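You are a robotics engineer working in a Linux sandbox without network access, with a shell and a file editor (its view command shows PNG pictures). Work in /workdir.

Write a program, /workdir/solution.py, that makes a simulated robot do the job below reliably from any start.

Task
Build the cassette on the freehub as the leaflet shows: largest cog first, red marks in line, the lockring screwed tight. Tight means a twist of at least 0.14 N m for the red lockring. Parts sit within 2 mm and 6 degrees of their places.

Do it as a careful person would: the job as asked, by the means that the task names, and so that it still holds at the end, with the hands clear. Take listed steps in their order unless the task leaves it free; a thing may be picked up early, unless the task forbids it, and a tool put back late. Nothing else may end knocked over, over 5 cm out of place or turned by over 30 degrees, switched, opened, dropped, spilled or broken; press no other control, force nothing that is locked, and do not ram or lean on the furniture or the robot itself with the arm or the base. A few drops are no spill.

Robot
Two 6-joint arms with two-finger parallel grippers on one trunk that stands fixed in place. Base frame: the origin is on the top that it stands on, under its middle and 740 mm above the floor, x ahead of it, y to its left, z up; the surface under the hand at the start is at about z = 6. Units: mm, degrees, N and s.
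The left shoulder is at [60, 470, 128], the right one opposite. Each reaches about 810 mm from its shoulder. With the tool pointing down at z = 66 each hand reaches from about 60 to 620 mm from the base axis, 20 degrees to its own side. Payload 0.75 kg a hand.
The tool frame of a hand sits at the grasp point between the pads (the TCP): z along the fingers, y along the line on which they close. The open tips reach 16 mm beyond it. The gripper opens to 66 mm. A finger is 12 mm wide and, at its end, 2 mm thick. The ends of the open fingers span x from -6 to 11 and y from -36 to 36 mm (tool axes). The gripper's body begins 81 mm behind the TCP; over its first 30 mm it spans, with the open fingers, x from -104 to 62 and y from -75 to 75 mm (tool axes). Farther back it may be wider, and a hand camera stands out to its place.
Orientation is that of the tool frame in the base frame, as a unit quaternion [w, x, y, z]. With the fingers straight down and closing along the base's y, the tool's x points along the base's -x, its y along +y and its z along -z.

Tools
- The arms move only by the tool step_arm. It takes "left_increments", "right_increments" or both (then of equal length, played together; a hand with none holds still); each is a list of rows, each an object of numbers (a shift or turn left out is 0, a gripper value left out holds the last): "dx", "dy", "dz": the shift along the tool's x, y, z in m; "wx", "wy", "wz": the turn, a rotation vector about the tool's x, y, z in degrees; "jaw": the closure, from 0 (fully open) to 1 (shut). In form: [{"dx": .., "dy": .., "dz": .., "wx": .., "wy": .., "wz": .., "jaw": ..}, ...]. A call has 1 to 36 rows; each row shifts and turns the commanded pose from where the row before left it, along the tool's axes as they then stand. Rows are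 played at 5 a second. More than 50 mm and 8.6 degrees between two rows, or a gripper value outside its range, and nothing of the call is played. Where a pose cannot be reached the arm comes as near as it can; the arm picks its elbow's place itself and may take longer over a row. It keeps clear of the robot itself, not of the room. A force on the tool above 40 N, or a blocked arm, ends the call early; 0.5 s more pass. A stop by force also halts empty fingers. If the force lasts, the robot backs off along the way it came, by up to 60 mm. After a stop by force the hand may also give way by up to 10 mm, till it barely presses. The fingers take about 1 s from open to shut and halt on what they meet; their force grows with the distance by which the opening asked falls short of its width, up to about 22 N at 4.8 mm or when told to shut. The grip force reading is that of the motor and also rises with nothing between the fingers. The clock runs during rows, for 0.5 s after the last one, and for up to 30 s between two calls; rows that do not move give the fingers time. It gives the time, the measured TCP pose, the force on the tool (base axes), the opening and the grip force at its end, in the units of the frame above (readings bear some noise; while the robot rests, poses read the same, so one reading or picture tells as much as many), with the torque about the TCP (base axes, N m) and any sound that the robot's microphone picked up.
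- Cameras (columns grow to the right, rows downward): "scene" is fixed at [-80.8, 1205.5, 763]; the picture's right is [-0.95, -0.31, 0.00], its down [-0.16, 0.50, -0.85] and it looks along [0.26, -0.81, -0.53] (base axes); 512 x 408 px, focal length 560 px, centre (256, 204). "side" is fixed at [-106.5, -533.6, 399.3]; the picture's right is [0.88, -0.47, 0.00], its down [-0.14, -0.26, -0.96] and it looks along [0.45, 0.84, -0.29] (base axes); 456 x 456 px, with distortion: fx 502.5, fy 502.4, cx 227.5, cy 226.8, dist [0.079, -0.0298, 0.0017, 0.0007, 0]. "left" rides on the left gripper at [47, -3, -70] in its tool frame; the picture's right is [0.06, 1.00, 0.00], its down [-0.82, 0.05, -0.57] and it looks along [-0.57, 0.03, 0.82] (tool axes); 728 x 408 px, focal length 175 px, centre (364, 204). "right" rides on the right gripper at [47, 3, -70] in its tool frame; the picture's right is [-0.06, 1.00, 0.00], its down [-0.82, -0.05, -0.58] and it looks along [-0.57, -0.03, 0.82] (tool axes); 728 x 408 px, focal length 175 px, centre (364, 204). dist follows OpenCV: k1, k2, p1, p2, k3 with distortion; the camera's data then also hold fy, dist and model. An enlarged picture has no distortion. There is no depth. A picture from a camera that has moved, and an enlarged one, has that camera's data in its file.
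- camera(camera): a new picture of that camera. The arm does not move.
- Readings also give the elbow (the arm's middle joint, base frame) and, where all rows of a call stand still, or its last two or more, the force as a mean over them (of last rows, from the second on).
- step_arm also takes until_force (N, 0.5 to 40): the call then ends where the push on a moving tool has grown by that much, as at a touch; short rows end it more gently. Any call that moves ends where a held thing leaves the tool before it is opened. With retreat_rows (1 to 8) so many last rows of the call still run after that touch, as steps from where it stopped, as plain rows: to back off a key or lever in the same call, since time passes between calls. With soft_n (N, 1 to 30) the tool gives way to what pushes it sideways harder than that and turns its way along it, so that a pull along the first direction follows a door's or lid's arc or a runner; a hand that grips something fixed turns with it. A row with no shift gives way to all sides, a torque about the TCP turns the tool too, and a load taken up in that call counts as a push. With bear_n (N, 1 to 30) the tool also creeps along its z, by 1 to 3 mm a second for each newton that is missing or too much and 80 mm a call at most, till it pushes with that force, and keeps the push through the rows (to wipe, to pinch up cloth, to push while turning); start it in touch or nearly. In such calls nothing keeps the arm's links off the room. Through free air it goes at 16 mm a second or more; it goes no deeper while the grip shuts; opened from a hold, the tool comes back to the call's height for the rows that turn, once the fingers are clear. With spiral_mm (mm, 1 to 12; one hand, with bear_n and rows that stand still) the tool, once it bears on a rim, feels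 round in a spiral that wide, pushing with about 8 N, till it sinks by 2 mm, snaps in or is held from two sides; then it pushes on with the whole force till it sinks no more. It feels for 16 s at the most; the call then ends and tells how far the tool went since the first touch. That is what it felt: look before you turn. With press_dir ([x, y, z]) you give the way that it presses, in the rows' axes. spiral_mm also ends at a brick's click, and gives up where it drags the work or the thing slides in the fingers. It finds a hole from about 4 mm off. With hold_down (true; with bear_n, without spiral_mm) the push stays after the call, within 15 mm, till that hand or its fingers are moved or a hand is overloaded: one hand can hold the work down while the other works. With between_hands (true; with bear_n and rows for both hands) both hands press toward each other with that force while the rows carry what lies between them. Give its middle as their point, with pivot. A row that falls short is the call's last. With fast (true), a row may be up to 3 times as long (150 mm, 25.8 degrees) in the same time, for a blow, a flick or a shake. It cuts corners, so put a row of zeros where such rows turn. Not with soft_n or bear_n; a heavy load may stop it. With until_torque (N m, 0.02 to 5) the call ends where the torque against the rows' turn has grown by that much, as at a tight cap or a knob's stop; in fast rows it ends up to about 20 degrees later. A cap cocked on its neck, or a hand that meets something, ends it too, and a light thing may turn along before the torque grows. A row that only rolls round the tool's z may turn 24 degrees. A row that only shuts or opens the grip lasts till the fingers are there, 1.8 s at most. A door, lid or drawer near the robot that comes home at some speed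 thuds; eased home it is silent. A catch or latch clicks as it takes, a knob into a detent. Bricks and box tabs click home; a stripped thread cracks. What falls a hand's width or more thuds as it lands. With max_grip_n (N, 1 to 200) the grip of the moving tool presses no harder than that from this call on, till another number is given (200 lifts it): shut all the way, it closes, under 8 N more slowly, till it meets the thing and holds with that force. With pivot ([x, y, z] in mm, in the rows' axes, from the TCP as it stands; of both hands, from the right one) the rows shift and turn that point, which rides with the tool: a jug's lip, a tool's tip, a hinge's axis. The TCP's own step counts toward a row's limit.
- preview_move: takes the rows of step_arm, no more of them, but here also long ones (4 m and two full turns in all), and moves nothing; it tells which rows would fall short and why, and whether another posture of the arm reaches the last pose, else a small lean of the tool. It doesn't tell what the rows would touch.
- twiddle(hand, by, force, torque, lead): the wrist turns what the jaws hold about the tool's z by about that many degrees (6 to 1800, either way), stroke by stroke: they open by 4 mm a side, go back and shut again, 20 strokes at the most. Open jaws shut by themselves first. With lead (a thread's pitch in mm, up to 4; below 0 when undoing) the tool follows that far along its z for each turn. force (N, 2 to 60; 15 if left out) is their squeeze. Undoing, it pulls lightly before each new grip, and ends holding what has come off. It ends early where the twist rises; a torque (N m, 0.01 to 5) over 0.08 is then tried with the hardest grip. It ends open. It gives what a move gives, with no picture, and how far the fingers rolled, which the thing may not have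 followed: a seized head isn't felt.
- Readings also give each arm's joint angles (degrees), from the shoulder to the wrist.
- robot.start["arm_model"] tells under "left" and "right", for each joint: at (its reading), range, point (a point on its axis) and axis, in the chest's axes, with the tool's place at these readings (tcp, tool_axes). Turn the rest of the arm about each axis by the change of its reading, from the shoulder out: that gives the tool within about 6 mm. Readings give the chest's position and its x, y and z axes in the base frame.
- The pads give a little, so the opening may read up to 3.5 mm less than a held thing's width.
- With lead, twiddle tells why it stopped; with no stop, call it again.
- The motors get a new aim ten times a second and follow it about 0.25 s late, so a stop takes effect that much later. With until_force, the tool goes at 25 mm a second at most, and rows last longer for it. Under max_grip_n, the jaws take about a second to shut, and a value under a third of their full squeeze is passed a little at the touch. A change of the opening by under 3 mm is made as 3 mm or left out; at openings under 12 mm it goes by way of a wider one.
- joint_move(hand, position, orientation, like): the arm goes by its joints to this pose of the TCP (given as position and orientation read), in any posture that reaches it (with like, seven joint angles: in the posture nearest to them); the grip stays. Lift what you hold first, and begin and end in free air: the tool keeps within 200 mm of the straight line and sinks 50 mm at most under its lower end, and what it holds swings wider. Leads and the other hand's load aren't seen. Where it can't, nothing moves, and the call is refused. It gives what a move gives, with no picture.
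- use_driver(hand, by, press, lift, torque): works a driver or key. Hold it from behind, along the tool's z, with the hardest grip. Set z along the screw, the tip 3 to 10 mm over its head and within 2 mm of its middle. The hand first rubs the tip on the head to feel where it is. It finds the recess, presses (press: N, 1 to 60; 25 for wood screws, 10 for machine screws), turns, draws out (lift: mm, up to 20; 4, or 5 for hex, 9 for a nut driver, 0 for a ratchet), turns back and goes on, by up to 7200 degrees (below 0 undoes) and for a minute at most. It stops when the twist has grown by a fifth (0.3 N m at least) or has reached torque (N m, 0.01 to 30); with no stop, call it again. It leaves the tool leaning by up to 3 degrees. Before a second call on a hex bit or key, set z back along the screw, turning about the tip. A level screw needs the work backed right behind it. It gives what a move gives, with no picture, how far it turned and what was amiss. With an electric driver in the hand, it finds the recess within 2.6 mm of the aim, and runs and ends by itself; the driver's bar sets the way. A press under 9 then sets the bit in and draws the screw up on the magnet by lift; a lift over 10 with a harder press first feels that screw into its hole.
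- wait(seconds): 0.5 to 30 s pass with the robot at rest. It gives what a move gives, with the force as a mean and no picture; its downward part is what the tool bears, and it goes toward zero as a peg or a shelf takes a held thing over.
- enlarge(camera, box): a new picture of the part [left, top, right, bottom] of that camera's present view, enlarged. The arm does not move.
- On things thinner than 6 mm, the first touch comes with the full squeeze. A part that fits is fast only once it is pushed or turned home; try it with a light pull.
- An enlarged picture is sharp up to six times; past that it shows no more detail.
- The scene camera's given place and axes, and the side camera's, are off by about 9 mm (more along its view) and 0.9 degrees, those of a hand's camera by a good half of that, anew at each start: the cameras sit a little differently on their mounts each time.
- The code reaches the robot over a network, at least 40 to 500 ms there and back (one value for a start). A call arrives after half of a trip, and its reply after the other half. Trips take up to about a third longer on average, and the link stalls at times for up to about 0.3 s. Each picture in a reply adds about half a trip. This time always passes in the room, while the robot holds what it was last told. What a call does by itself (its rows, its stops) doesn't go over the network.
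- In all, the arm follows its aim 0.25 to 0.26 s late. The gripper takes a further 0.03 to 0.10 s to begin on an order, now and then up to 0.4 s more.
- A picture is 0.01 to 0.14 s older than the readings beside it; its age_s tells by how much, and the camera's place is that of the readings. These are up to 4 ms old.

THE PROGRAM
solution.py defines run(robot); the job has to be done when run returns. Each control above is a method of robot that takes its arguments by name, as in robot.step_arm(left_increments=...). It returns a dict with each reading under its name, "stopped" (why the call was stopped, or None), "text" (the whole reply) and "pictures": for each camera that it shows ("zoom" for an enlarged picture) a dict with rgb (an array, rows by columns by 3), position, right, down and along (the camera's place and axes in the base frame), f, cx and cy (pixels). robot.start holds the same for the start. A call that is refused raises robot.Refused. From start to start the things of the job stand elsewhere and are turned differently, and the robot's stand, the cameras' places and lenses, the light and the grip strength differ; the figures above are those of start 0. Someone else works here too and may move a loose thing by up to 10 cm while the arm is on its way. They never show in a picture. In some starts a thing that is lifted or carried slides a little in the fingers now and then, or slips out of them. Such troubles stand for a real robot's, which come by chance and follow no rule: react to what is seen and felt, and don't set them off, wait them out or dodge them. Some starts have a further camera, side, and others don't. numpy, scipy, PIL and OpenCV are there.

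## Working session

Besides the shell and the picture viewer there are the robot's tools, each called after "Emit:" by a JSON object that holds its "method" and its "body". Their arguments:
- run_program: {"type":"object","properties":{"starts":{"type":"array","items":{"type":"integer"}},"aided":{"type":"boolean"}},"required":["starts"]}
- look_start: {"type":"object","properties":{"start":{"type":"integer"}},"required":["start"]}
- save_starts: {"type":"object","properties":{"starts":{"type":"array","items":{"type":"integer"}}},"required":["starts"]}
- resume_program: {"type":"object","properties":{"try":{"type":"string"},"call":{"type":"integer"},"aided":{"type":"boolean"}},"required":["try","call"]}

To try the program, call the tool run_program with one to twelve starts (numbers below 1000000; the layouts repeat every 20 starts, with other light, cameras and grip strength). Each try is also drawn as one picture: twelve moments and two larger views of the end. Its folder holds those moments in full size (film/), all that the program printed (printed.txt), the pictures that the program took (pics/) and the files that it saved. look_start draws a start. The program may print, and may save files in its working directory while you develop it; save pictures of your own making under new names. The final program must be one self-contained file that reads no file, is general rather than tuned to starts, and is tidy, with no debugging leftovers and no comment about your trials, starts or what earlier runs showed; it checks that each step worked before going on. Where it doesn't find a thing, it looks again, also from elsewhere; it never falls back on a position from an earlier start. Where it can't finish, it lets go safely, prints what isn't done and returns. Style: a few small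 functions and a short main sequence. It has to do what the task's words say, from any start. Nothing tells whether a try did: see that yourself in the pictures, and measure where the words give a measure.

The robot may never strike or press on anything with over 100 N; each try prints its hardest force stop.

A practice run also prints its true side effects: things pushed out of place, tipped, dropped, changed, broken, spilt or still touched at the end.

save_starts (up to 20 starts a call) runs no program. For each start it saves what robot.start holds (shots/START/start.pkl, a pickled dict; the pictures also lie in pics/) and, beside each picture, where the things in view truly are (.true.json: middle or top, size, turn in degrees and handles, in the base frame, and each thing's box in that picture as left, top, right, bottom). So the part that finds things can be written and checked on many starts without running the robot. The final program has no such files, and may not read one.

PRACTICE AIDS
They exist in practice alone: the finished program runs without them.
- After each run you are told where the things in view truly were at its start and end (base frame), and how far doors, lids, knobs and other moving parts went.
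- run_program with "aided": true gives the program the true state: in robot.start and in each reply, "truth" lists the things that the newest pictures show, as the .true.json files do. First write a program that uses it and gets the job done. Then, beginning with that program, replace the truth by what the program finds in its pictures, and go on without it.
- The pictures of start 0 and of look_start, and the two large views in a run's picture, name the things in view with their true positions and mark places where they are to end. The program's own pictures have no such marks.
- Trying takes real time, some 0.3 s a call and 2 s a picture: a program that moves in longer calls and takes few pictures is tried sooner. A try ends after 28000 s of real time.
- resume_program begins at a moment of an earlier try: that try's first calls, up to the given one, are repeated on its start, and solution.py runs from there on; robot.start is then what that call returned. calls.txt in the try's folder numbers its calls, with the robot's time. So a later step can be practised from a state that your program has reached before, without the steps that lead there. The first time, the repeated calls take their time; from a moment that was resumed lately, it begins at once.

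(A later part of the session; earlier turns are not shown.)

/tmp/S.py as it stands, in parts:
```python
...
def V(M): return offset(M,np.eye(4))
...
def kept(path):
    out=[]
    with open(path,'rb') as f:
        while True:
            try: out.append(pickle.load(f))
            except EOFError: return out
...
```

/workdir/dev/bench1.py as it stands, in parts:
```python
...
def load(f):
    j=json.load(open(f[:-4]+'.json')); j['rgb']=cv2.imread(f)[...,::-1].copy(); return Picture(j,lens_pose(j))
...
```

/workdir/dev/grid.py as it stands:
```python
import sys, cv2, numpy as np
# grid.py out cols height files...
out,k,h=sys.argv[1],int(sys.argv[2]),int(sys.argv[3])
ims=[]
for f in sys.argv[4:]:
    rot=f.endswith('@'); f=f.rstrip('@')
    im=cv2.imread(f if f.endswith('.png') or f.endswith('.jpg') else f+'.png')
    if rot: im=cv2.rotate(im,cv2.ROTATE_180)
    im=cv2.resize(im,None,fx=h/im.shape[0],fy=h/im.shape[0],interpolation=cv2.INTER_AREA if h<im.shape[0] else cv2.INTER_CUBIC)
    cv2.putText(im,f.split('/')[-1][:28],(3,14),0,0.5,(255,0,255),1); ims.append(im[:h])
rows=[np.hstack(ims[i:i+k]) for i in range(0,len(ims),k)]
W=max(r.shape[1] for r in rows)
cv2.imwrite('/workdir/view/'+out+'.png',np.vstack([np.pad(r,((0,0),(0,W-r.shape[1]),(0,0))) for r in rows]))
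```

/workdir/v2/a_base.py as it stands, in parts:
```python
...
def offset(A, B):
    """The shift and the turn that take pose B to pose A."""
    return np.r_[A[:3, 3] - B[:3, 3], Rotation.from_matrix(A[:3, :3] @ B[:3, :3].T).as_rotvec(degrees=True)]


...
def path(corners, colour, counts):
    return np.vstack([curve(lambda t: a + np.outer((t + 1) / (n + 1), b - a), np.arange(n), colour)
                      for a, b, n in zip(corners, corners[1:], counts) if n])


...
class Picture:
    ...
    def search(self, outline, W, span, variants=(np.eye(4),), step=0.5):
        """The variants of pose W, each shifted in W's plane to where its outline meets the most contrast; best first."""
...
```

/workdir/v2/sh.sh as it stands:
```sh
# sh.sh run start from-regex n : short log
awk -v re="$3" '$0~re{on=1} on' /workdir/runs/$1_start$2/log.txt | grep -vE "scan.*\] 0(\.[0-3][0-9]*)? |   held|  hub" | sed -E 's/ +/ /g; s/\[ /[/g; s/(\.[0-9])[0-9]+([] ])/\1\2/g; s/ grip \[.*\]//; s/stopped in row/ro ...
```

```bash
cd /workdir && python v2/sm.py 047 q 2>&1 | cut -c1-260 | head -60
```

```text
== 047_start40
go✓ 
19 c61 | z3.7 m0.10k6 s1.0#15
sp✓ 
18 c258 | z3.9 m0.22k3 s0.86#28
sp✓ 
17 c384 | z4.2 m0.23k3 s0.81#41
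sp✓ 
16 c523 | z5.2 m0.09k5 s0.81#54
sp✓ 15✓ sp✓ 14✓ sp✓ 13✓ sp✓ 12✓ sp✓ 11✓ 
lo c1151 scan1.05#127 z8.0 SETDOWN z8.8 m0.24k2 TQ TQ

DONE 2362.6 1296

== 047_start41
go✓ 
19 c61 | z4.1 m0.14k6 s0.99#15
sp✓ 
18 c225 | z10.1/t10 m1.78k7 s0.12#28 H(-5,14,-6,t47)0.73 SPREAD s0.2#30 H(-2,-2,-32,t2)0.32 SPREAD s0.09#32 H(-10,2,-4,t52)0.63 SPREAD s0.09#34 H(-2,-0,1,t9)0.91 PRESS s0.12#36 H(0,0,2,t0)0.9 PRESS s0.83#38
sp✓ 
17 c726 | z5.1 m0.04k3 s0.87#51

sp c815 NOGRIP | z5.9/t12 m0.01k2 s0.33#59

16 c893 | z4.8 m0.09k3 s0.83#66
sp✓ 
15 c1031 z4.9/t26 m0.07k3 s0.2#78 H(-6,3,-0,t40)0.79 SPREAD s0.76#80
sp✓ 14✓ sp✓ 13✓ sp✓ 12✓ 
sp c1500 z5.1/t28 m0.18k5 s0.17#122 H(-1,1,-2,t10)0.92 SPREAD PRESS s0.46#124
11✓ 
lo c1631 scan0.48#142 scan0.62#143 scan0.58#161 scan0.65#162 scan0.72#181 z4.7/t37 SETDOWN near0#186 | foun0#187 scan0.45#198 foun0#207 scan0.46#218 foun0#227 foun0#247 scan0.53#258

FAILED the lockring is not in sight

== 047_start42
go✓ 
19 c48 | z5.1 m0.24k4 s0.1#15 H(-0,0,-2,t9)0.94 PRESS s0.99#17
sp✓ 
18 c249 | z5.8 m0.05k4 s0.88#30
sp✓ 
17 c463 | z4.4 m0.11k2 s0.81#43
sp✓ 
16 c595 | z3.7 m0.21k3 s0.77#56
sp✓ 15✓ sp✓ 14✓ sp✓ 13✓ sp✓ 12✓ sp✓ 11✓ 
lo c1199 scan0.85#135 z5.2/t31 SETDOWN z7.6 m0.41k2 TQ TQ

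DONE 2607.9 1359

== 047_start43
go✓ 
19 c49 | z5.3 m0.20k5 s0.98#15
sp✓ 
18 c207 | z4.1 m0.16k2 s0.81#28
sp✓ 
17 c339 | z5.0 m0.09k2 s0.78#41
sp✓ 
16 c465 | z5.4 m0.24k2 s0.79#54
sp✓ 15✓ sp✓ 14✓ sp✓ 13✓ sp✓ 12✓ sp✓ 
11 c1365 near0.6#110 z4.8 m0.18k2 s0.72#114
```

```bash
cd /workdir && sh v2/sh.sh 047 48 "13-tooth cog 0" 45 | cut -c1-150; echo; sh v2/sh.sh 047 41 "lockring 0" 30 | cut -c1-150
```

```text
13-tooth cog 0 1309.0 752 
 found [191.9 471.2 22.0 1.0 1.8 -3.5] 0.9 #89
 near [193.7 469.6 22.0 0.9 1.7 -3.8] 0.9 
 near [193.9 469.6 21.6 0.7 1.6 -3.9] 0.8 #90
 down False 6.5 [1.0 1.1 -3.6] [1.5 0.7 2.9] 
 lifted [0.8 0.0 2.9 1.2 -7.7 0.0] 0.5 54.1 #91
 unseen 54.1 #94
 set down [194.7 471.3 29.5 0.9 1.5 -3.6] [6.8 0.1 -0.1] 54.1 
 SEAT 13-tooth cog [-0.0 0.0 -0.0 -0.0 0.2 13.0] 0.2 #95
 HUNG [-0.1 -3.2 -11.5 9.6 -1.6 -6.3] 0.3 #96
13-tooth cog 1 1476.1 831 
 found [192.9 472.3 22.0 0.9 1.5 -2.9 ] 1.0 #97
 near [194. 470.5 21.8 0.8 1.7 -3.4] 0.9 
 near [194.6 470.2 21.6 0.5 1.6 -3.5] 0.8 #98
 down False 6.5 [0.2 -0.3 -2.8] [1.6 -1.5 1.9] 
 lifted [-0.3 0.0 3.9 0.9 1.1 0.7] 0.7 54.1 #99
 STOP left row 6 (left hand): the held thing left the tool;  [222.1, 389.8, 93.6] 
 SEAT 13-tooth cog [-0.0 -0.2 -0.3 -0.2 0.0 -13.1] 0.2 #100
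 HUNG [-0.3 -3.1 -11.7 8.3 -1.9 -5.9] 0.3 #101
13-tooth cog 2 1528.4 861 
 scan [211.1 435.4 4.5 4.5 -1.8 -0.5] 0.4 #102
 found [207.2 431.2 16.0 18.2 7.0 -1.3] 0.9 #103
 near [209.6 430.8 15.7 18.1 6.9 -1.4] 0.8 
 near [209.3 430.8 16.0 18.1 7.0 -1.5] 0.8 #104
 LAG left [-9.6 18.0 -45.1 1.9 1.6 -8. ] [214.8 418.8 61.1 95.1 151.8 2.5] [-1.5 -0.9 4.3] 
 REFUSED it found no way there; nothing moved 
 down False 6.5 [-4.2 10.1 -33.9] [-0.4 -0.8 4.4] 
 no grip 66.0 
13-tooth cog 3 1567.5 878 
 found [207.4 431.4 16.1 18.3 7.1 -1.2] 0.9 #105
 near [208.8 430.1 15.9 18.1 7.1 -1.6] 0.9 
 near [208.8 430. 15.7 17.9 7.1 -1.7 ] 0.8 #106
 down False 6.5 [-1.6 2.2 -6.1] [0.6 0.3 4.3] 
 no grip 66.0 
13-tooth cog 4 1597.4 901 
 found [207.4 432.2 16.3 18.2 7.0 -1.0] 0.9 #107
 near [209.6 429.7 16.2 18.3 7.1 -1.2] 0.9 
 near [209.6 429.9 16.1 18.2 6.7 -1.3] 0.8 #108
 LAG left [-14.6 16.2 -52.6 0.0 3.2 -0.0] [215.1 421.9 68.1 -144.5 102.9 -2.4] [-0.6 1.3 3.7] 
 REFUSED it found no way there; nothing moved 
 down False 6.5 [-8.0 14.3 -40.9] [-0.5 1.1 3.3] 
 no grip 66.0 
13-tooth cog 5 1621.0 917 
 found [206.7 431.5 16.1 18.3 7.0 -1.3 ] 0.9 #109
 LAG left [0.2 -2.6 -3.9 0.6 0.1 -12.4] [211.4 420.5 65.5 88.3 156.2 2.3] [0.2 0.2 5.7] 

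lockring 0 3229.7 1631 
 scan [516.9 -81.2 3.2 -2.3 4.2 -0.0] 0.4 #142
 scan [514.2 -77.9 12.5 0.6 22.9 -0.2 ] 0.6 #143
 scan [517.0 -80.4 3.2 -1.1 6.0 -0.0] 0.5 #161
 scan [514.6 -78. 11.0 0.6 25.7 -0.1] 0.6 #162
 scan [514.1 -77.6 13.7 1.0 21.7 -0.3 ] 0.7 #181
 found [513.4 -88.2 11.7 -1.8 18.5 0.2] 0.8 #182
 near [512.0 -88.2 13.7 -2.1 18.8 0.2] 0.8 
 near [512.3 -87.9 13.8 -2.0 19.0 0.2] 0.8 #183
 down True 7 [0.2 -0.2 -0.5] [-0.8 0.1 2.7] 
 lifted [5.3 0.2 4.7 -2.2 36.5 0.6] 0.9 37.8 #184
 set down [137.0 35.2 9. -0.1 0.0 74.6] [0.1 -11.1 1.3] 37.8 
 found [117.1 25.8 12.5 0.6 -1.7 75. ] 1.0 #185
 near [114.1 36.4 8.7 9.1 4.8 74.9] 0 #186
lockring 1 3412.4 1692 
 found [108.6 45.4 17.9 -7.9 44.9 0.0] 0 #187
 scan [582.9 36.1 13.1 -24.6 -2.1 0.5] 0.4 #198
 found [107.9 36.5 16.2 -23.1 37.1 0.6 ] 0 #207
 scan [580.8 37.2 12.0 -27.4 0.8 -0.2] 0.4 #218
 found [108.6 38.1 16.9 -21.4 38.9 -0.3] 0 #227
 found [113.0 41.8 0.6 0.0 30.4 -0.0] 0 #247
 scan [581.9 47.0 12.5 23.1 11.9 -0.3] 0.5 #258
FAILED the lockring is not in sight 
```

```bash
cd /workdir; uptime; nproc; for d in runs/047_start4* runs/045_start3[0-3]; do echo $d $(stat -c %y $d/001_*.jpg | cut -c12-19) $(stat -c %y $d/log.txt | cut -c12-19) $(ls $d/pics | wc -l); done; python v2/sm.py 047 q 2>&1 | cut -c1-230 | sed -n '61,200p' | grep -v "^$" | grep -vE "^(sp✓ |1[6-9] c[0-9]+ \| z[0-9.]+ m[0-9.k]+ s[0-9.#]+|go✓ )$"
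```

```text
 17:55:15 up 12:56,  0 users,  load average: 0.05, 0.06, 0.02
2
runs/047_start40 14:11:00 15:01:31 420
runs/047_start41 14:11:28 15:00:13 556
runs/047_start42 14:11:21 14:54:57 440
runs/047_start43 14:11:23 17:52:49 426
runs/047_start44 14:11:24 16:55:50 416
runs/047_start45 14:11:30 16:04:40 436
runs/047_start46 14:11:02 14:53:29 434
runs/047_start47 14:10:55 15:07:23 422
runs/047_start48 14:11:05 14:33:30 364
runs/047_start49 14:11:24 14:40:13 428
runs/045_start30 12:15:46 13:01:09 416
runs/045_start31 12:16:01 13:29:16 466
runs/045_start32 12:15:09 12:36:02 394
runs/045_start33 12:15:18 12:48:12 460
lo c1401 scan0.88#123 z7.6 SETDOWN z7.1 m0.36k2 TQ
DONE 2851.5 1541
== 047_start44
18 c146 | z4.9 m0.23k2 s0.09#28 H(0,-0,-1,t12)0.85 PRESS s0.85#30
sp✓ 15✓ sp✓ 14✓ sp✓ 13✓ sp✓ 12✓ sp✓ 11✓ 
lo c1137 scan0.97#120 z7.2 m0.04k3 TQ
DONE 2844.8 1246
== 047_start45
sp✓ 15✓ sp✓ 
14 c685 z7.1 m0.24k3 s0.17#78 H(0,0,-1,t12)0.79 PRESS s0.67#80
sp✓ 13✓ sp✓ 12✓ sp✓ 
11 c1090 z4.0 m0.24k3 s0.33#116 H(0,0,1,t5)0.74 PRESS s0.71#118
lo c1196 scan1.02#130 z6.2/t4 SETDOWN z6.9/t3 m0.24k2 TQ
DONE 2584.5 1348
== 047_start46
sp✓ 15✓ sp✓ 14✓ sp✓ 13✓ sp✓ 12✓ sp✓ 11✓ 
lo c1219 scan1.02#132 z5.0/t34 SETDOWN z9.0 m0.26k2 TQ
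DONE 2534.2 1421
== 047_start47
16 c452 | z4.3 m0.08k3 s0.07#54 H(-0,-0,-1,t12)0.91 PRESS s0.8#56
sp✓ 15✓ sp✓ 14✓ sp✓ 13✓ sp✓ 12✓ sp✓ 11✓ 
lo c1075 scan1.01#134 z5.7/t29 SETDOWN z8.7 m0.29k3 TQ
DONE 2463.8 1285
== 047_start48
19 c62 | z5.1 m0.09k1 s0.1#15 H(0,-0,-2,t11)0.94 PRESS s0.99#17
17 c295 | z4.6 m0.23k2 s0.07#43 H(0,-0,-1,t11)0.94 PRESS s0.79#45
sp✓ 15✓ sp✓ 14✓ sp✓ 
13 c752 z2.9/t8 SETDOWN s0.21#95 H(-0,-3,-12,t10)0.39 | z3.9 DROP s0.23#100 H(-0,-3,-12,t9)0.33 | scan0.46#102 LAG NOGRIP | NOGRIP | LAG NOGRIP | LAG LAG LAG LAG NOGRIP | LAG NOGRIP | NOGRIP | LAG LAG LAG LAG NOGRIP | NOGRIP
FAILED the 13-tooth cog does not go on
== 047_start49
sp✓ 15✓ sp✓ 14✓ sp✓ 13✓ sp✓ 12✓ sp✓ 11✓ 
lo c992 scan1.03#125 z6.1/t29 m0.34k4 | z6.6/t12 m0.15k3 TQ TQ
DONE 2385.8 1211
```

```bash
cd /workdir && for s in 43 44 45 49; do echo == $s; python - <<E
import re,glob,os
d='runs/047_start$s'
t={int(os.path.basename(f)[:3]):os.path.getmtime(f) for f in glob.glob(d+'/[0-9]*.jpg')}
cur=None;out=[];last=1;p=None
for l in open(d+'/log.txt'):
    m=re.search(r'#(\d+)',l)
    if m: last=int(m.group(1))
    m=re.match(r'(\d+-tooth cog|spacer|gold shim|lockring|DONE) (\d+ )?([\d.]+) (\d+)',l)
    if m and (m.group(2) in('0 ',None)):
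        if p: out.append('%s:%d/%d'%(p[0],float(m.group(3))-p[1],t[last]-p[2]))
        p=(m.group(1)[:2],float(m.group(3)),t[last])
print(' '.join(out))
E
done
```

```text
== 43
go:55/27 19:214/174 sp:64/57 18:135/81 sp:103/60 17:139/83 sp:57/33 16:179/106 sp:91/55 15:123/84 sp:87/53 14:122/87 sp:112/69 13:69/52 sp:168/78 12:70/50 sp:682/11886 11:57/31 lo:241/106
== 44
go:82/36 19:115/74 sp:86/59 18:172/154 sp:117/63 17:123/73 sp:86/46 16:158/92 sp:167/92 15:104/65 sp:83/46 14:134/87 sp:127/76 13:129/86 sp:64/30 12:66/54 sp:575/8459 11:134/68 lo:233/107
== 45
go:174/83 19:267/209 sp:140/77 18:110/79 sp:48/28 17:108/65 sp:43/28 16:100/69 sp:76/47 15:76/54 sp:104/61 14:179/134 sp:72/46 13:106/66 sp:36/19 12:77/55 sp:316/5165 11:203/208 lo:268/193
== 49
go:135/63 19:85/61 sp:71/76 18:270/191 sp:89/55 17:113/72 sp:89/53 16:100/65 sp:71/42 15:112/74 sp:86/50 14:108/80 sp:144/85 13:109/71 sp:61/33 12:49/37 sp:115/229 11:57/41 lo:436/248
```

```bash
cd /workdir && for s in 43 44 45; do echo == $s; python - <<E
import re,glob,os
d='runs/047_start$s'
t={int(os.path.basename(f)[:3]):os.path.getmtime(f) for f in glob.glob(d+'/[0-9]*.jpg')}
L=open(d+'/log.txt').read().split('\n')
i=max(k for k,l in enumerate(L) if l.startswith('spacer 0')); t0=None
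for l in L[i:i+32]:
    m=re.search(r'#(\d+)',l)
    if m and t0 is None: t0=t[int(m.group(1))]
    if m or 'hub' in l or 'RELE' in l or l.startswith('11') or 'down' in l: print('%6s'%(int(t[int(m.group(1))]-t0) if m else ''),re.sub(r'\s+',' ',l)[:130])
    if l.startswith('11'): break
E
done
```

```text
== 43
     0  found [361.83 -95.16 24.1 0.29 0.01 -0. ] 1.16 #103
     6  near [360.64 -94.33 22.86 0.41 0.13 -0. ] 1.1 grip [ -0. 0. 0. -10.04 -26.95 -39.12] #104
        down False 6.5 [-0.07 -2.04 1.75] [-4.1 10.6 1.4] 
    15  lifted [ 5.09 0.15 6.28 9.24 26.92 39.19] 1.12 39.8 #105
    21  held [ 4.99 0.12 6.37 -0.64 27.98 -0.63] 0.94 #106
        hub [301.93 160.17 69.79 0.57 0.86 -0.15] 0.8 miss [ 2.39 -1.9 11.25 -0.36 -0.74 0.45] 1088 
   114  hub [302.23 159.93 69.45 0.57 0.9 -0.09] 0.77 miss [-0.93 0.54 2.88 -0.15 -0.09 0.22] 1092 #107
        hub [302.16 160.27 69.41 0.72 1.09 -0.14] 0.78 miss [-0.36 -0.68 3.25 -0.76 -1.2 -0.31] 1132 
        hub [302.42 160.14 69.85 0.63 1.34 -0.18] 0.82 miss [-0.57 -0.1 3.38 -0.58 -0.97 -0.36] 1173 
        hub [302.54 160.32 69.8 0.54 1.23 -0.14] 0.81 miss [-0.11 -0.22 3.2 -0.59 -0.55 -0.16] 1201 
        hub [302.74 160.17 69.56 0.65 1.33 -0.13] 0.8 miss [-0.43 0.19 3.44 -0.74 -1.15 -0.21] 1235 
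        hub [302.62 160.3 69.57 0.53 1.33 -0.17] 0.81 miss [ 0.1 -0.03 3.26 -0.63 -0.78 -0.38] 1276 
        hub [302.65 159.98 69.35 0.55 1.23 -0.12] 0.8 miss [-0.35 1.27 3.79 1.63 1.22 0.37] 1318 
        RELEASE spacer [-0.35 1.27 3.79 1.63 1.22 0.37] up -0.4 tool [ 0.58 -27.01 0.19] 7 
        hub [304.43 158.48 72.06 -0. 0. 0.23] 0.8 
 11884  SEAT spacer [ 0.11 -0.06 -0.09 -0.36 0.35 -0. ] 0.4 #108
       11-tooth cog 0 2553.2 1365 
== 44
     0  found [364.78 -38.71 22.36 0.47 -0.49 0. ] 1.15 #105
     6  near [364.85 -37.65 22.06 0.93 -0.32 0. ] 1.12 grip [ 0. -0. -0. -4.77 -15.28 -29.72] #106
        down True 6.5 [ 0.57 -0.05 0.31] [-2. 1.9 2.8] 
    12  lifted [ 2.85 0.09 7.03 4.71 14.85 29.25] 1.17 40.3 #107
    17  held [ 2.8 0.09 7.08 0.72 15.41 -0.49] 1.14 #108
        hub [308.34 216.49 70.94 0.81 -0.29 -1.19] 0.67 miss [-0.71 -1.98 12.42 -0.8 0.1 0.17] 869 
    89  hub [308.51 216.48 71.05 0.9 -0.17 -1.02] 0.69 miss [ 0.63 -0.04 2.02 0.1 -0.39 -0.2 ] 875 #109
        hub [308.38 216.42 70.92 0.86 -0.2 -0.88] 0.7 miss [0.19 0.15 1.42 0.3 0.66 0.5 ] 911 
        hub [308.39 216.37 71.04 0.81 -0.22 -0.98] 0.71 miss [-0.09 0.14 1.35 0.75 0.34 0.53] 947 
        hub [308.28 216.37 71.1 0.78 -0.29 -0.95] 0.73 miss [ 0.05 -0.01 1.35 0.34 0.5 0.2 ] 983 
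        hub [308.39 216.6 70.9 0.91 -0.15 -0.9 ] 0.69 miss [-0.23 -0.04 1.45 0.49 -0.31 0.09] 1001 
        hub [308.56 216.72 70.76 0.89 -0.12 -0.91] 0.72 miss [-0.08 -0.05 1.41 0.82 -0.14 0.13] 1036 
        hub [308.26 216.48 70.98 0.85 -0.16 -0.97] 0.7 miss [0.29 0.37 1.47 0.55 0.73 0.36] 1067 
        RELEASE spacer [0.29 0.37 1.47 0.55 0.73 0.36] up -0.4 tool [ -0.04 -15.37 -0.63] 7 
        hub [307.72 214.33 72.74 0. -0. -1.41] 0.8 
  8456  SEAT spacer [ 0.14 -0.06 -0.09 -0.01 -0.18 0. ] 0.32 #110
       11-tooth cog 0 2476.5 1080 
== 45
     0  found [367.9 -39.06 16.43 0.01 -0.6 -0. ] 1.16 #105
     6  near [369.16 -38.67 18.27 0.16 -0.94 0. ] 1.14 grip [ -0. -0. 0. -5.13 -17.98 -29.69] #106
        down True 6.5 [-0.2 -0.98 -0.64] [ 1.8 -4.6 3.8] 
    11  lifted [ 2.59 0.15 6.74 5.02 17.83 29.49] 1.15 40.3 #107
    17  held [ 2.55 0.15 6.73 0.23 18.3 -0.58] 1.12 #108
        hub [314.67 216.78 70.83 0.1 -0.3 -1.96] 0.72 miss [-1.64 1.3 8.48 -0.06 0.53 0.06] 954 
   125  hub [314.69 216.82 70.68 0.14 -0.28 -1.94] 0.77 miss [-0.41 -0.23 1.66 -0.01 0.15 -0.05] 960 #109
        hub [314.69 216.82 70.77 0.09 -0.28 -1.99] 0.74 miss [ 0.12 -0.02 1.7 0.77 0.88 0.21] 997 
        hub [314.56 216.97 70.55 0.15 -0.25 -1.92] 0.73 miss [ 0.06 -0.12 1.62 -0.09 0.28 -0.09] 1011 
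        hub [314.49 216.86 70.51 0.18 -0.16 -1.9 ] 0.73 miss [-0.02 0.47 1.59 0.65 1.41 0.1 ] 1052 
        hub [314.74 216.96 70.88 0.07 -0.42 -1.78] 0.75 miss [-0.23 0.01 1.4 0.06 0.11 0.03] 1061 
        hub [314.73 216.97 70.8 0.18 -0.25 -1.75] 0.78 miss [-0.03 -0.12 1.49 -0.17 -0.06 -0.13] 1070 
        hub [314.74 216.96 70.86 0.08 -0.3 -1.87] 0.76 miss [ 0.1 -0.1 1.44 -0.11 -0.25 0.33] 1076 
        RELEASE spacer [ 0.1 -0.1 1.44 -0.11 -0.25 0.33] up -0.4 tool [ -0.62 -18.4 -1.19] 7 
        hub [313.46 217.13 69.91 -0. 0. -1.92] 0.83 
  5163  SEAT spacer [ 0.17 0.11 -0.57 0.39 0.17 0. ] 0.44 #110
       11-tooth cog 0 2113.2 1090 
```

```bash
cd /workdir && cat v2/a_base.py v2/b_job.py v2/dbg.py > /tmp/S.py; python - <<'E'
import pickle,numpy as np,sys
sys.path.insert(0,'/tmp')
import S
np.set_printoptions(precision=1,suppress=True,linewidth=200)
st=pickle.load(open('shots/0/start.pkl','rb'))
m=st['arm_model']['left']
for k in m: print(k,np.array(m[k]).tolist())
T=S.kept('runs/047_start48/trace.pkl')
for r in T:
    if r[0]=='left' and (1325<r[1]<1345 or 1550<r[1]<1566): print(r[1],S.V(r[3])[:3],S.offset(r[2],r[3]),np.array(r[4]),r[5],r[8])
E
```

```text
at [37.98, -3.48, 0.0, 91.58, 0.16, 92.74, 37.8]
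range [[-175.0, 175.0], [-104.0, 70.0], [0.0, 0.0], [2.0, 178.0], [-175.0, 175.0], [-105.0, 126.0], [-175.0, 175.0]]
point [[60.0, 470.0, -48.0], [60.0, 470.0, 0.0], [60.0, 470.0, 0.0], [92.5, 444.6, 303.1], [250.1, 321.6, 309.7], [328.8, 260.1, 313.0], [327.4, 260.9, 208.3]]
axis [[0.0, 0.0, -1.0], [0.6154, 0.7882, 0.0], [0.0, 0.0, 0.0], [0.6154, 0.7882, 0.0], [-0.7878, 0.615, -0.0331], [0.6154, 0.7882, -0.0027], [0.0133, -0.007, 0.9999]]
slides [False, False, False, False, False, False, False]
tcp [326.3, 261.5, 113.3]
tool_axes [[-0.9999, 0.0023, 0.0125], [0.0024, 1.0, 0.0069], [-0.0125, 0.007, -0.9999]]
1325.6 [198.4 468.7  36.3] [ -6.9   2.9 -12.9   0.4   1.5  -0.6] [  2.1 -31.9   0.  158.3  -1.4  52.2  -0.8] [ 0.9 -0.2  4.1] settle
1326.5 [198.3 468.7  36.2] [ -8.3   3.2 -13.8   0.3   1.8  -0.7] [  2.1 -31.9   0.  158.4  -1.4  52.2  -0.8] [ 1.6 -0.7  3.5] settle
1327.5 [198.1 468.9  36.1] [ -8.1   3.4 -13.7   0.2   1.6  -0.4] [  2.1 -31.9   0.  158.4  -1.4  52.2  -0.8] [1.4 0.5 3.4] settle
1328.5 [198.1 469.5  35.6] [ -8.1   2.9 -13.2   0.2   1.6  -0.1] [  1.9 -31.7   0.  158.4  -1.5  52.   -1.1] [-2.  -0.4  4. ] settle
1329.5 [198.  469.1  35.5] [ -8.1   2.6 -13.1   0.2   1.6  -0.4] [  2.  -31.6   0.  158.4  -1.4  52.   -0.9] [ 4.9  1.9 -0.9] settle
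1330.5 [197.9 469.1  35.5] [ -8.    2.8 -13.1   0.1   1.5  -0.3] [  2.  -31.7   0.  158.4  -1.4  52.   -0.9] [ 4.5  0.1 -0.5] settle
1331.5 [197.7 469.3  35.4] [ -7.8   2.8 -13.    0.1   1.5  -0.1] [  1.9 -31.7   0.  158.5  -1.5  52.   -1. ] [ 6.8 -1.2 -1.4] settle
1332.5 [197.1 470.4  35.8] [ -7.2   1.7 -13.3   0.1   1.7  -0.4] [  1.7 -31.9   0.  158.5  -1.5  52.2  -0.9] [ 7.1 -0.5 -1.1] settle
1333.5 [197.1 468.4  35.9] [ -7.2   1.3 -13.5   0.3   1.6  -0.4] [  2.1 -31.9   0.  158.5  -1.3  52.2  -1.7] [1.5 0.7 2.9] settle
1335.4 [197.4 468.1  35.9] [ -7.5   1.6 -13.5   0.1   1.9  -0.5] [  2.4 -32.    0.  158.6  -1.4  52.   -1.2] [7.  0.5 0.4] jaws
1337.2 [192.2 468.   53.9] [-2.3  1.7 -9.5  0.1  1.2 -0.3] [  2.7 -36.4   0.  156.7  -1.4  58.8  -1.1] [  3.3  -0.8 -10.3] push
1550.2 [214.3 418.5  63.3] [-2.2 -0.9 -1.8  0.6  0.5 -7.1] [ 20.3 -30.    0.  151.1  -1.8  57.9 -43.2] [0.4 1.1 3.8] go
1551.4 [214.1 418.6  63.2] [-2.  -1.  -1.7  0.6  0.5 -7.1] [ 20.3 -30.    0.  151.1  -1.8  57.8 -43.2] [-0.2 -0.1  3.3] jaws
1552.2 [214.  418.6  63.1] [ -5.5   5.8 -19.9   0.8   0.8  -7.9] [ 20.3 -30.    0.  151.1  -1.8  57.8 -43.2] [0.2 0.5 4.1] settle
1553.0 [214.  418.6  63. ] [ -9.6   9.3 -27.8   1.4   1.9  -7.5] [ 20.3 -30.    0.  151.1  -1.8  57.8 -43.2] [-0.4  1.3  2.5] settle
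1553.9 [214.2 419.7  62.5] [ -9.3   9.5 -27.3   1.1   1.9  -7.1] [ 20.4 -29.9   0.  151.1  -2.3  57.9 -42.9] [-2.7 -0.4  0. ] settle
1554.9 [213.7 418.2  62.4] [ -9.5   9.2 -27.2   1.    1.9  -7.2] [ 20.4 -29.9   0.  151.1  -1.7  57.8 -42.9] [0.5 0.  3.1] settle
1559.2 [215.  418.2  61.8] [ -9.   11.8 -33.5   1.3   1.9  -7.5] [ 20.2 -29.6   0.  151.2  -1.7  57.3 -43. ] [-0.3 -0.5  5. ] settle
1560.2 [214.9 418.3  61.6] [ -8.6  12.6 -33.3   1.6   1.8  -7.6] [ 20.2 -29.6   0.  151.2  -1.7  57.3 -43. ] [-0.1 -0.5  5.7] settle
1561.2 [214.7 418.3  61.5] [ -8.1  13.4 -33.2   1.8   1.6  -7.8] [ 20.2 -29.6   0.  151.2  -1.7  57.3 -43. ] [-0.7 -1.6  5.2] settle
1562.2 [214.7 418.5  61.3] [ -7.8  14.  -33.    2.    1.5  -7.9] [ 20.2 -29.6   0.  151.2  -1.7  57.3 -43.1] [-1.5 -0.9  4.8] settle
1563.2 [214.8 418.8  61.1] [ -9.6  18.  -45.2   2.    1.6  -8. ] [ 20.  -29.5   0.  151.3  -1.7  57.2 -43.2] [-1.5 -0.9  4.3] settle
1564.3 [214.7 418.9  61. ] [ 0.1 -0.1  0.1  0.  -0.2 -0. ] [ 20.  -29.5   0.  151.3  -1.7  57.2 -43.2] [-0.4 -0.8  4.4] settle
1565.3 [211.9 420.1  75.7] [ 2.9 -1.3  5.4 -0.4 -1.  -0.3] [ 20.  -31.6   0.  149.3  -1.6  62.2 -43.2] [ 1.5 -0.5 -7.4] push
```

```bash
cd /workdir && python dev/grid.py g 4 300 runs/047_start41/182_*.jpg runs/047_start41/185_*.jpg runs/047_start41/186_*.jpg runs/047_start41/187_*.jpg; grep -n -A5 "set down" runs/047_start41/log.txt | cut -c1-200 | head; python - <<'E'
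import pickle,numpy as np,sys
sys.path.insert(0,'/tmp')
import S
np.set_printoptions(precision=1,suppress=True,linewidth=200)
T=S.kept('runs/047_start41/trace.pkl')
for r in T:
    if r[0]=='left' and (3385<r[1]<3420): print(r[1],S.V(r[3]@S.TIPS),S.offset(r[2],r[3]),r[5],r[6],r[8])
E
```

```text
448:  set down [137.04  35.22   9.    -0.19   0.01  74.68] [  0.1 -11.1   1.3] 37.8 
449-  found [117.15  25.81  12.55   0.62  -1.75  75.  ] 1.04 #185
450-  near [114.12  36.4    8.77   9.15   4.8   74.96] 0 grip [  0.     0.     0.    -0.54   1.76 -70.01] #186
451-lockring 1 3412.4 1692 
452-  found [108.69  45.41  17.91  -7.99  44.94   0.03] 0 #187
453-  scan [305.34  68.36   2.64   1.45   2.4    0.  ] 0 #188
3407.4 [137.4  34.3  58.2  -1.8   3.4   0.1] [-3.   0.7 -5.2  0.2  0.9 -0.1] [ 0.2 -1.7  5.3] 64.0 go
3408.9 [118.7  26.8  43.9  -1.    3.6   5.3] [-3.1 -2.2 -1.1 -0.5  0.8 -0.3] [-1.5 11.9 -0.2] 64.0 go
3410.3 [118.7  26.6  43.8  -1.    3.6   5.3] [-3.1 -2.  -1.  -0.5  0.8 -0.3] [-1.7  6.6  1.9] 59.0 jaws
3411.4 [116.8  25.7  29.2  -1.5   4.    4.9] [-3.4  0.6 -4.5  0.1  1.  -0. ] [ 0.5 -2.4  4.1] 59.0 settle
3412.4 [115.7  24.9  26.9  -1.6   4.4   4.8] [-2.6 -1.7 -1.7 -0.2  0.8  0.1] [-1.2  3.9  2.6] 59.0 settle
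3415.6 [119.6  24.2  63.5  -1.7   3.4   0. ] [-3.5  1.1 -5.7  0.1  0.9  0. ] [ 0.4 -1.5  4. ] 59.0 go
3419.2 [195.5   1.3 183.2  -1.3   3.2   0.2] [-0.8 -1.7  0.  -0.4  1.1 -0.2] [-5.5 18.5 -7.2] 59.0 go
```

View /workdir/view/g.png

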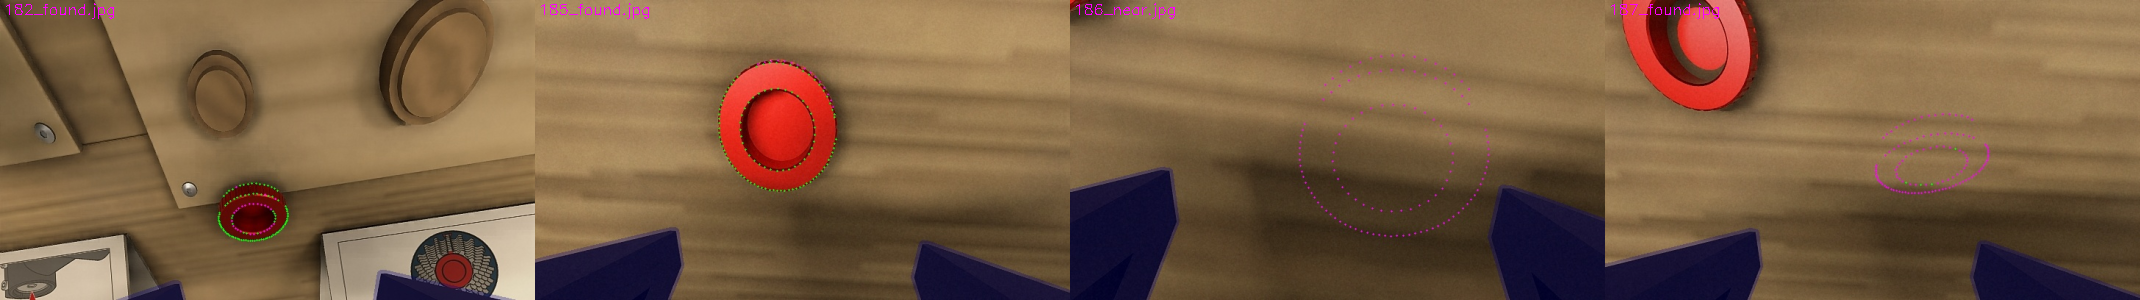

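```bash
cd /workdir && ls runs/047_start41/film | tail -4; python - <<'E'
from PIL import Image
import glob
f=sorted(glob.glob('runs/047_start41/film/*'))
im=Image.open('runs/047_start41/film.png'); print(im.size)
w,h=im.size
im.crop((0,int(h*0.58),w,h)).save('view/g.png')
E
grep -n "enlarge\|step_arm" runs/047_start41/calls.txt | awk 'NR>1880 && NR<1935' | cut -c1-90 | grep -B1 -A1 enlarge | head -40
```

```text
08_2360s.png
09_2757s.png
10_3217s.png
11_3616s.png
(1280, 1000)
1883:1883 3356.7 s enlarge
1884:1884 3358.3 s step_arm
--
1888:1888 3362.9 s step_arm
1889:1889 3363.0 s enlarge
1890:1890 3364.8 s step_arm
--
1893:1893 3367.9 s step_arm
1894:1894 3368.0 s enlarge
1895:1895 3369.2 s step_arm
--
1901:1901 3378.0 s step_arm
1902:1902 3378.1 s enlarge
1903:1903 3380.1 s step_arm
1904:1904 3384.7 s step_arm
1905:1905 3384.9 s enlarge
1906:1906 3386.7 s step_arm
--
1918:1918 3407.4 s step_arm
1919:1919 3407.6 s enlarge
1920:1920 3408.9 s step_arm
--
1923:1923 3412.4 s step_arm
1924:1924 3412.6 s enlarge
1925:1925 3415.6 s step_arm
1926:1926 3415.8 s enlarge
1927:1927 3419.2 s step_arm
1928:1928 3419.3 s enlarge
1929:1929 3423.8 s step_arm
1930:1930 3424.0 s enlarge
1931:1931 3428.8 s step_arm
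1932:1932 3428.9 s enlarge
1933:1933 3433.4 s step_arm
1934:1934 3433.5 s enlarge
1935:1935 3439.7 s step_arm
1936:1936 3439.8 s enlarge
```

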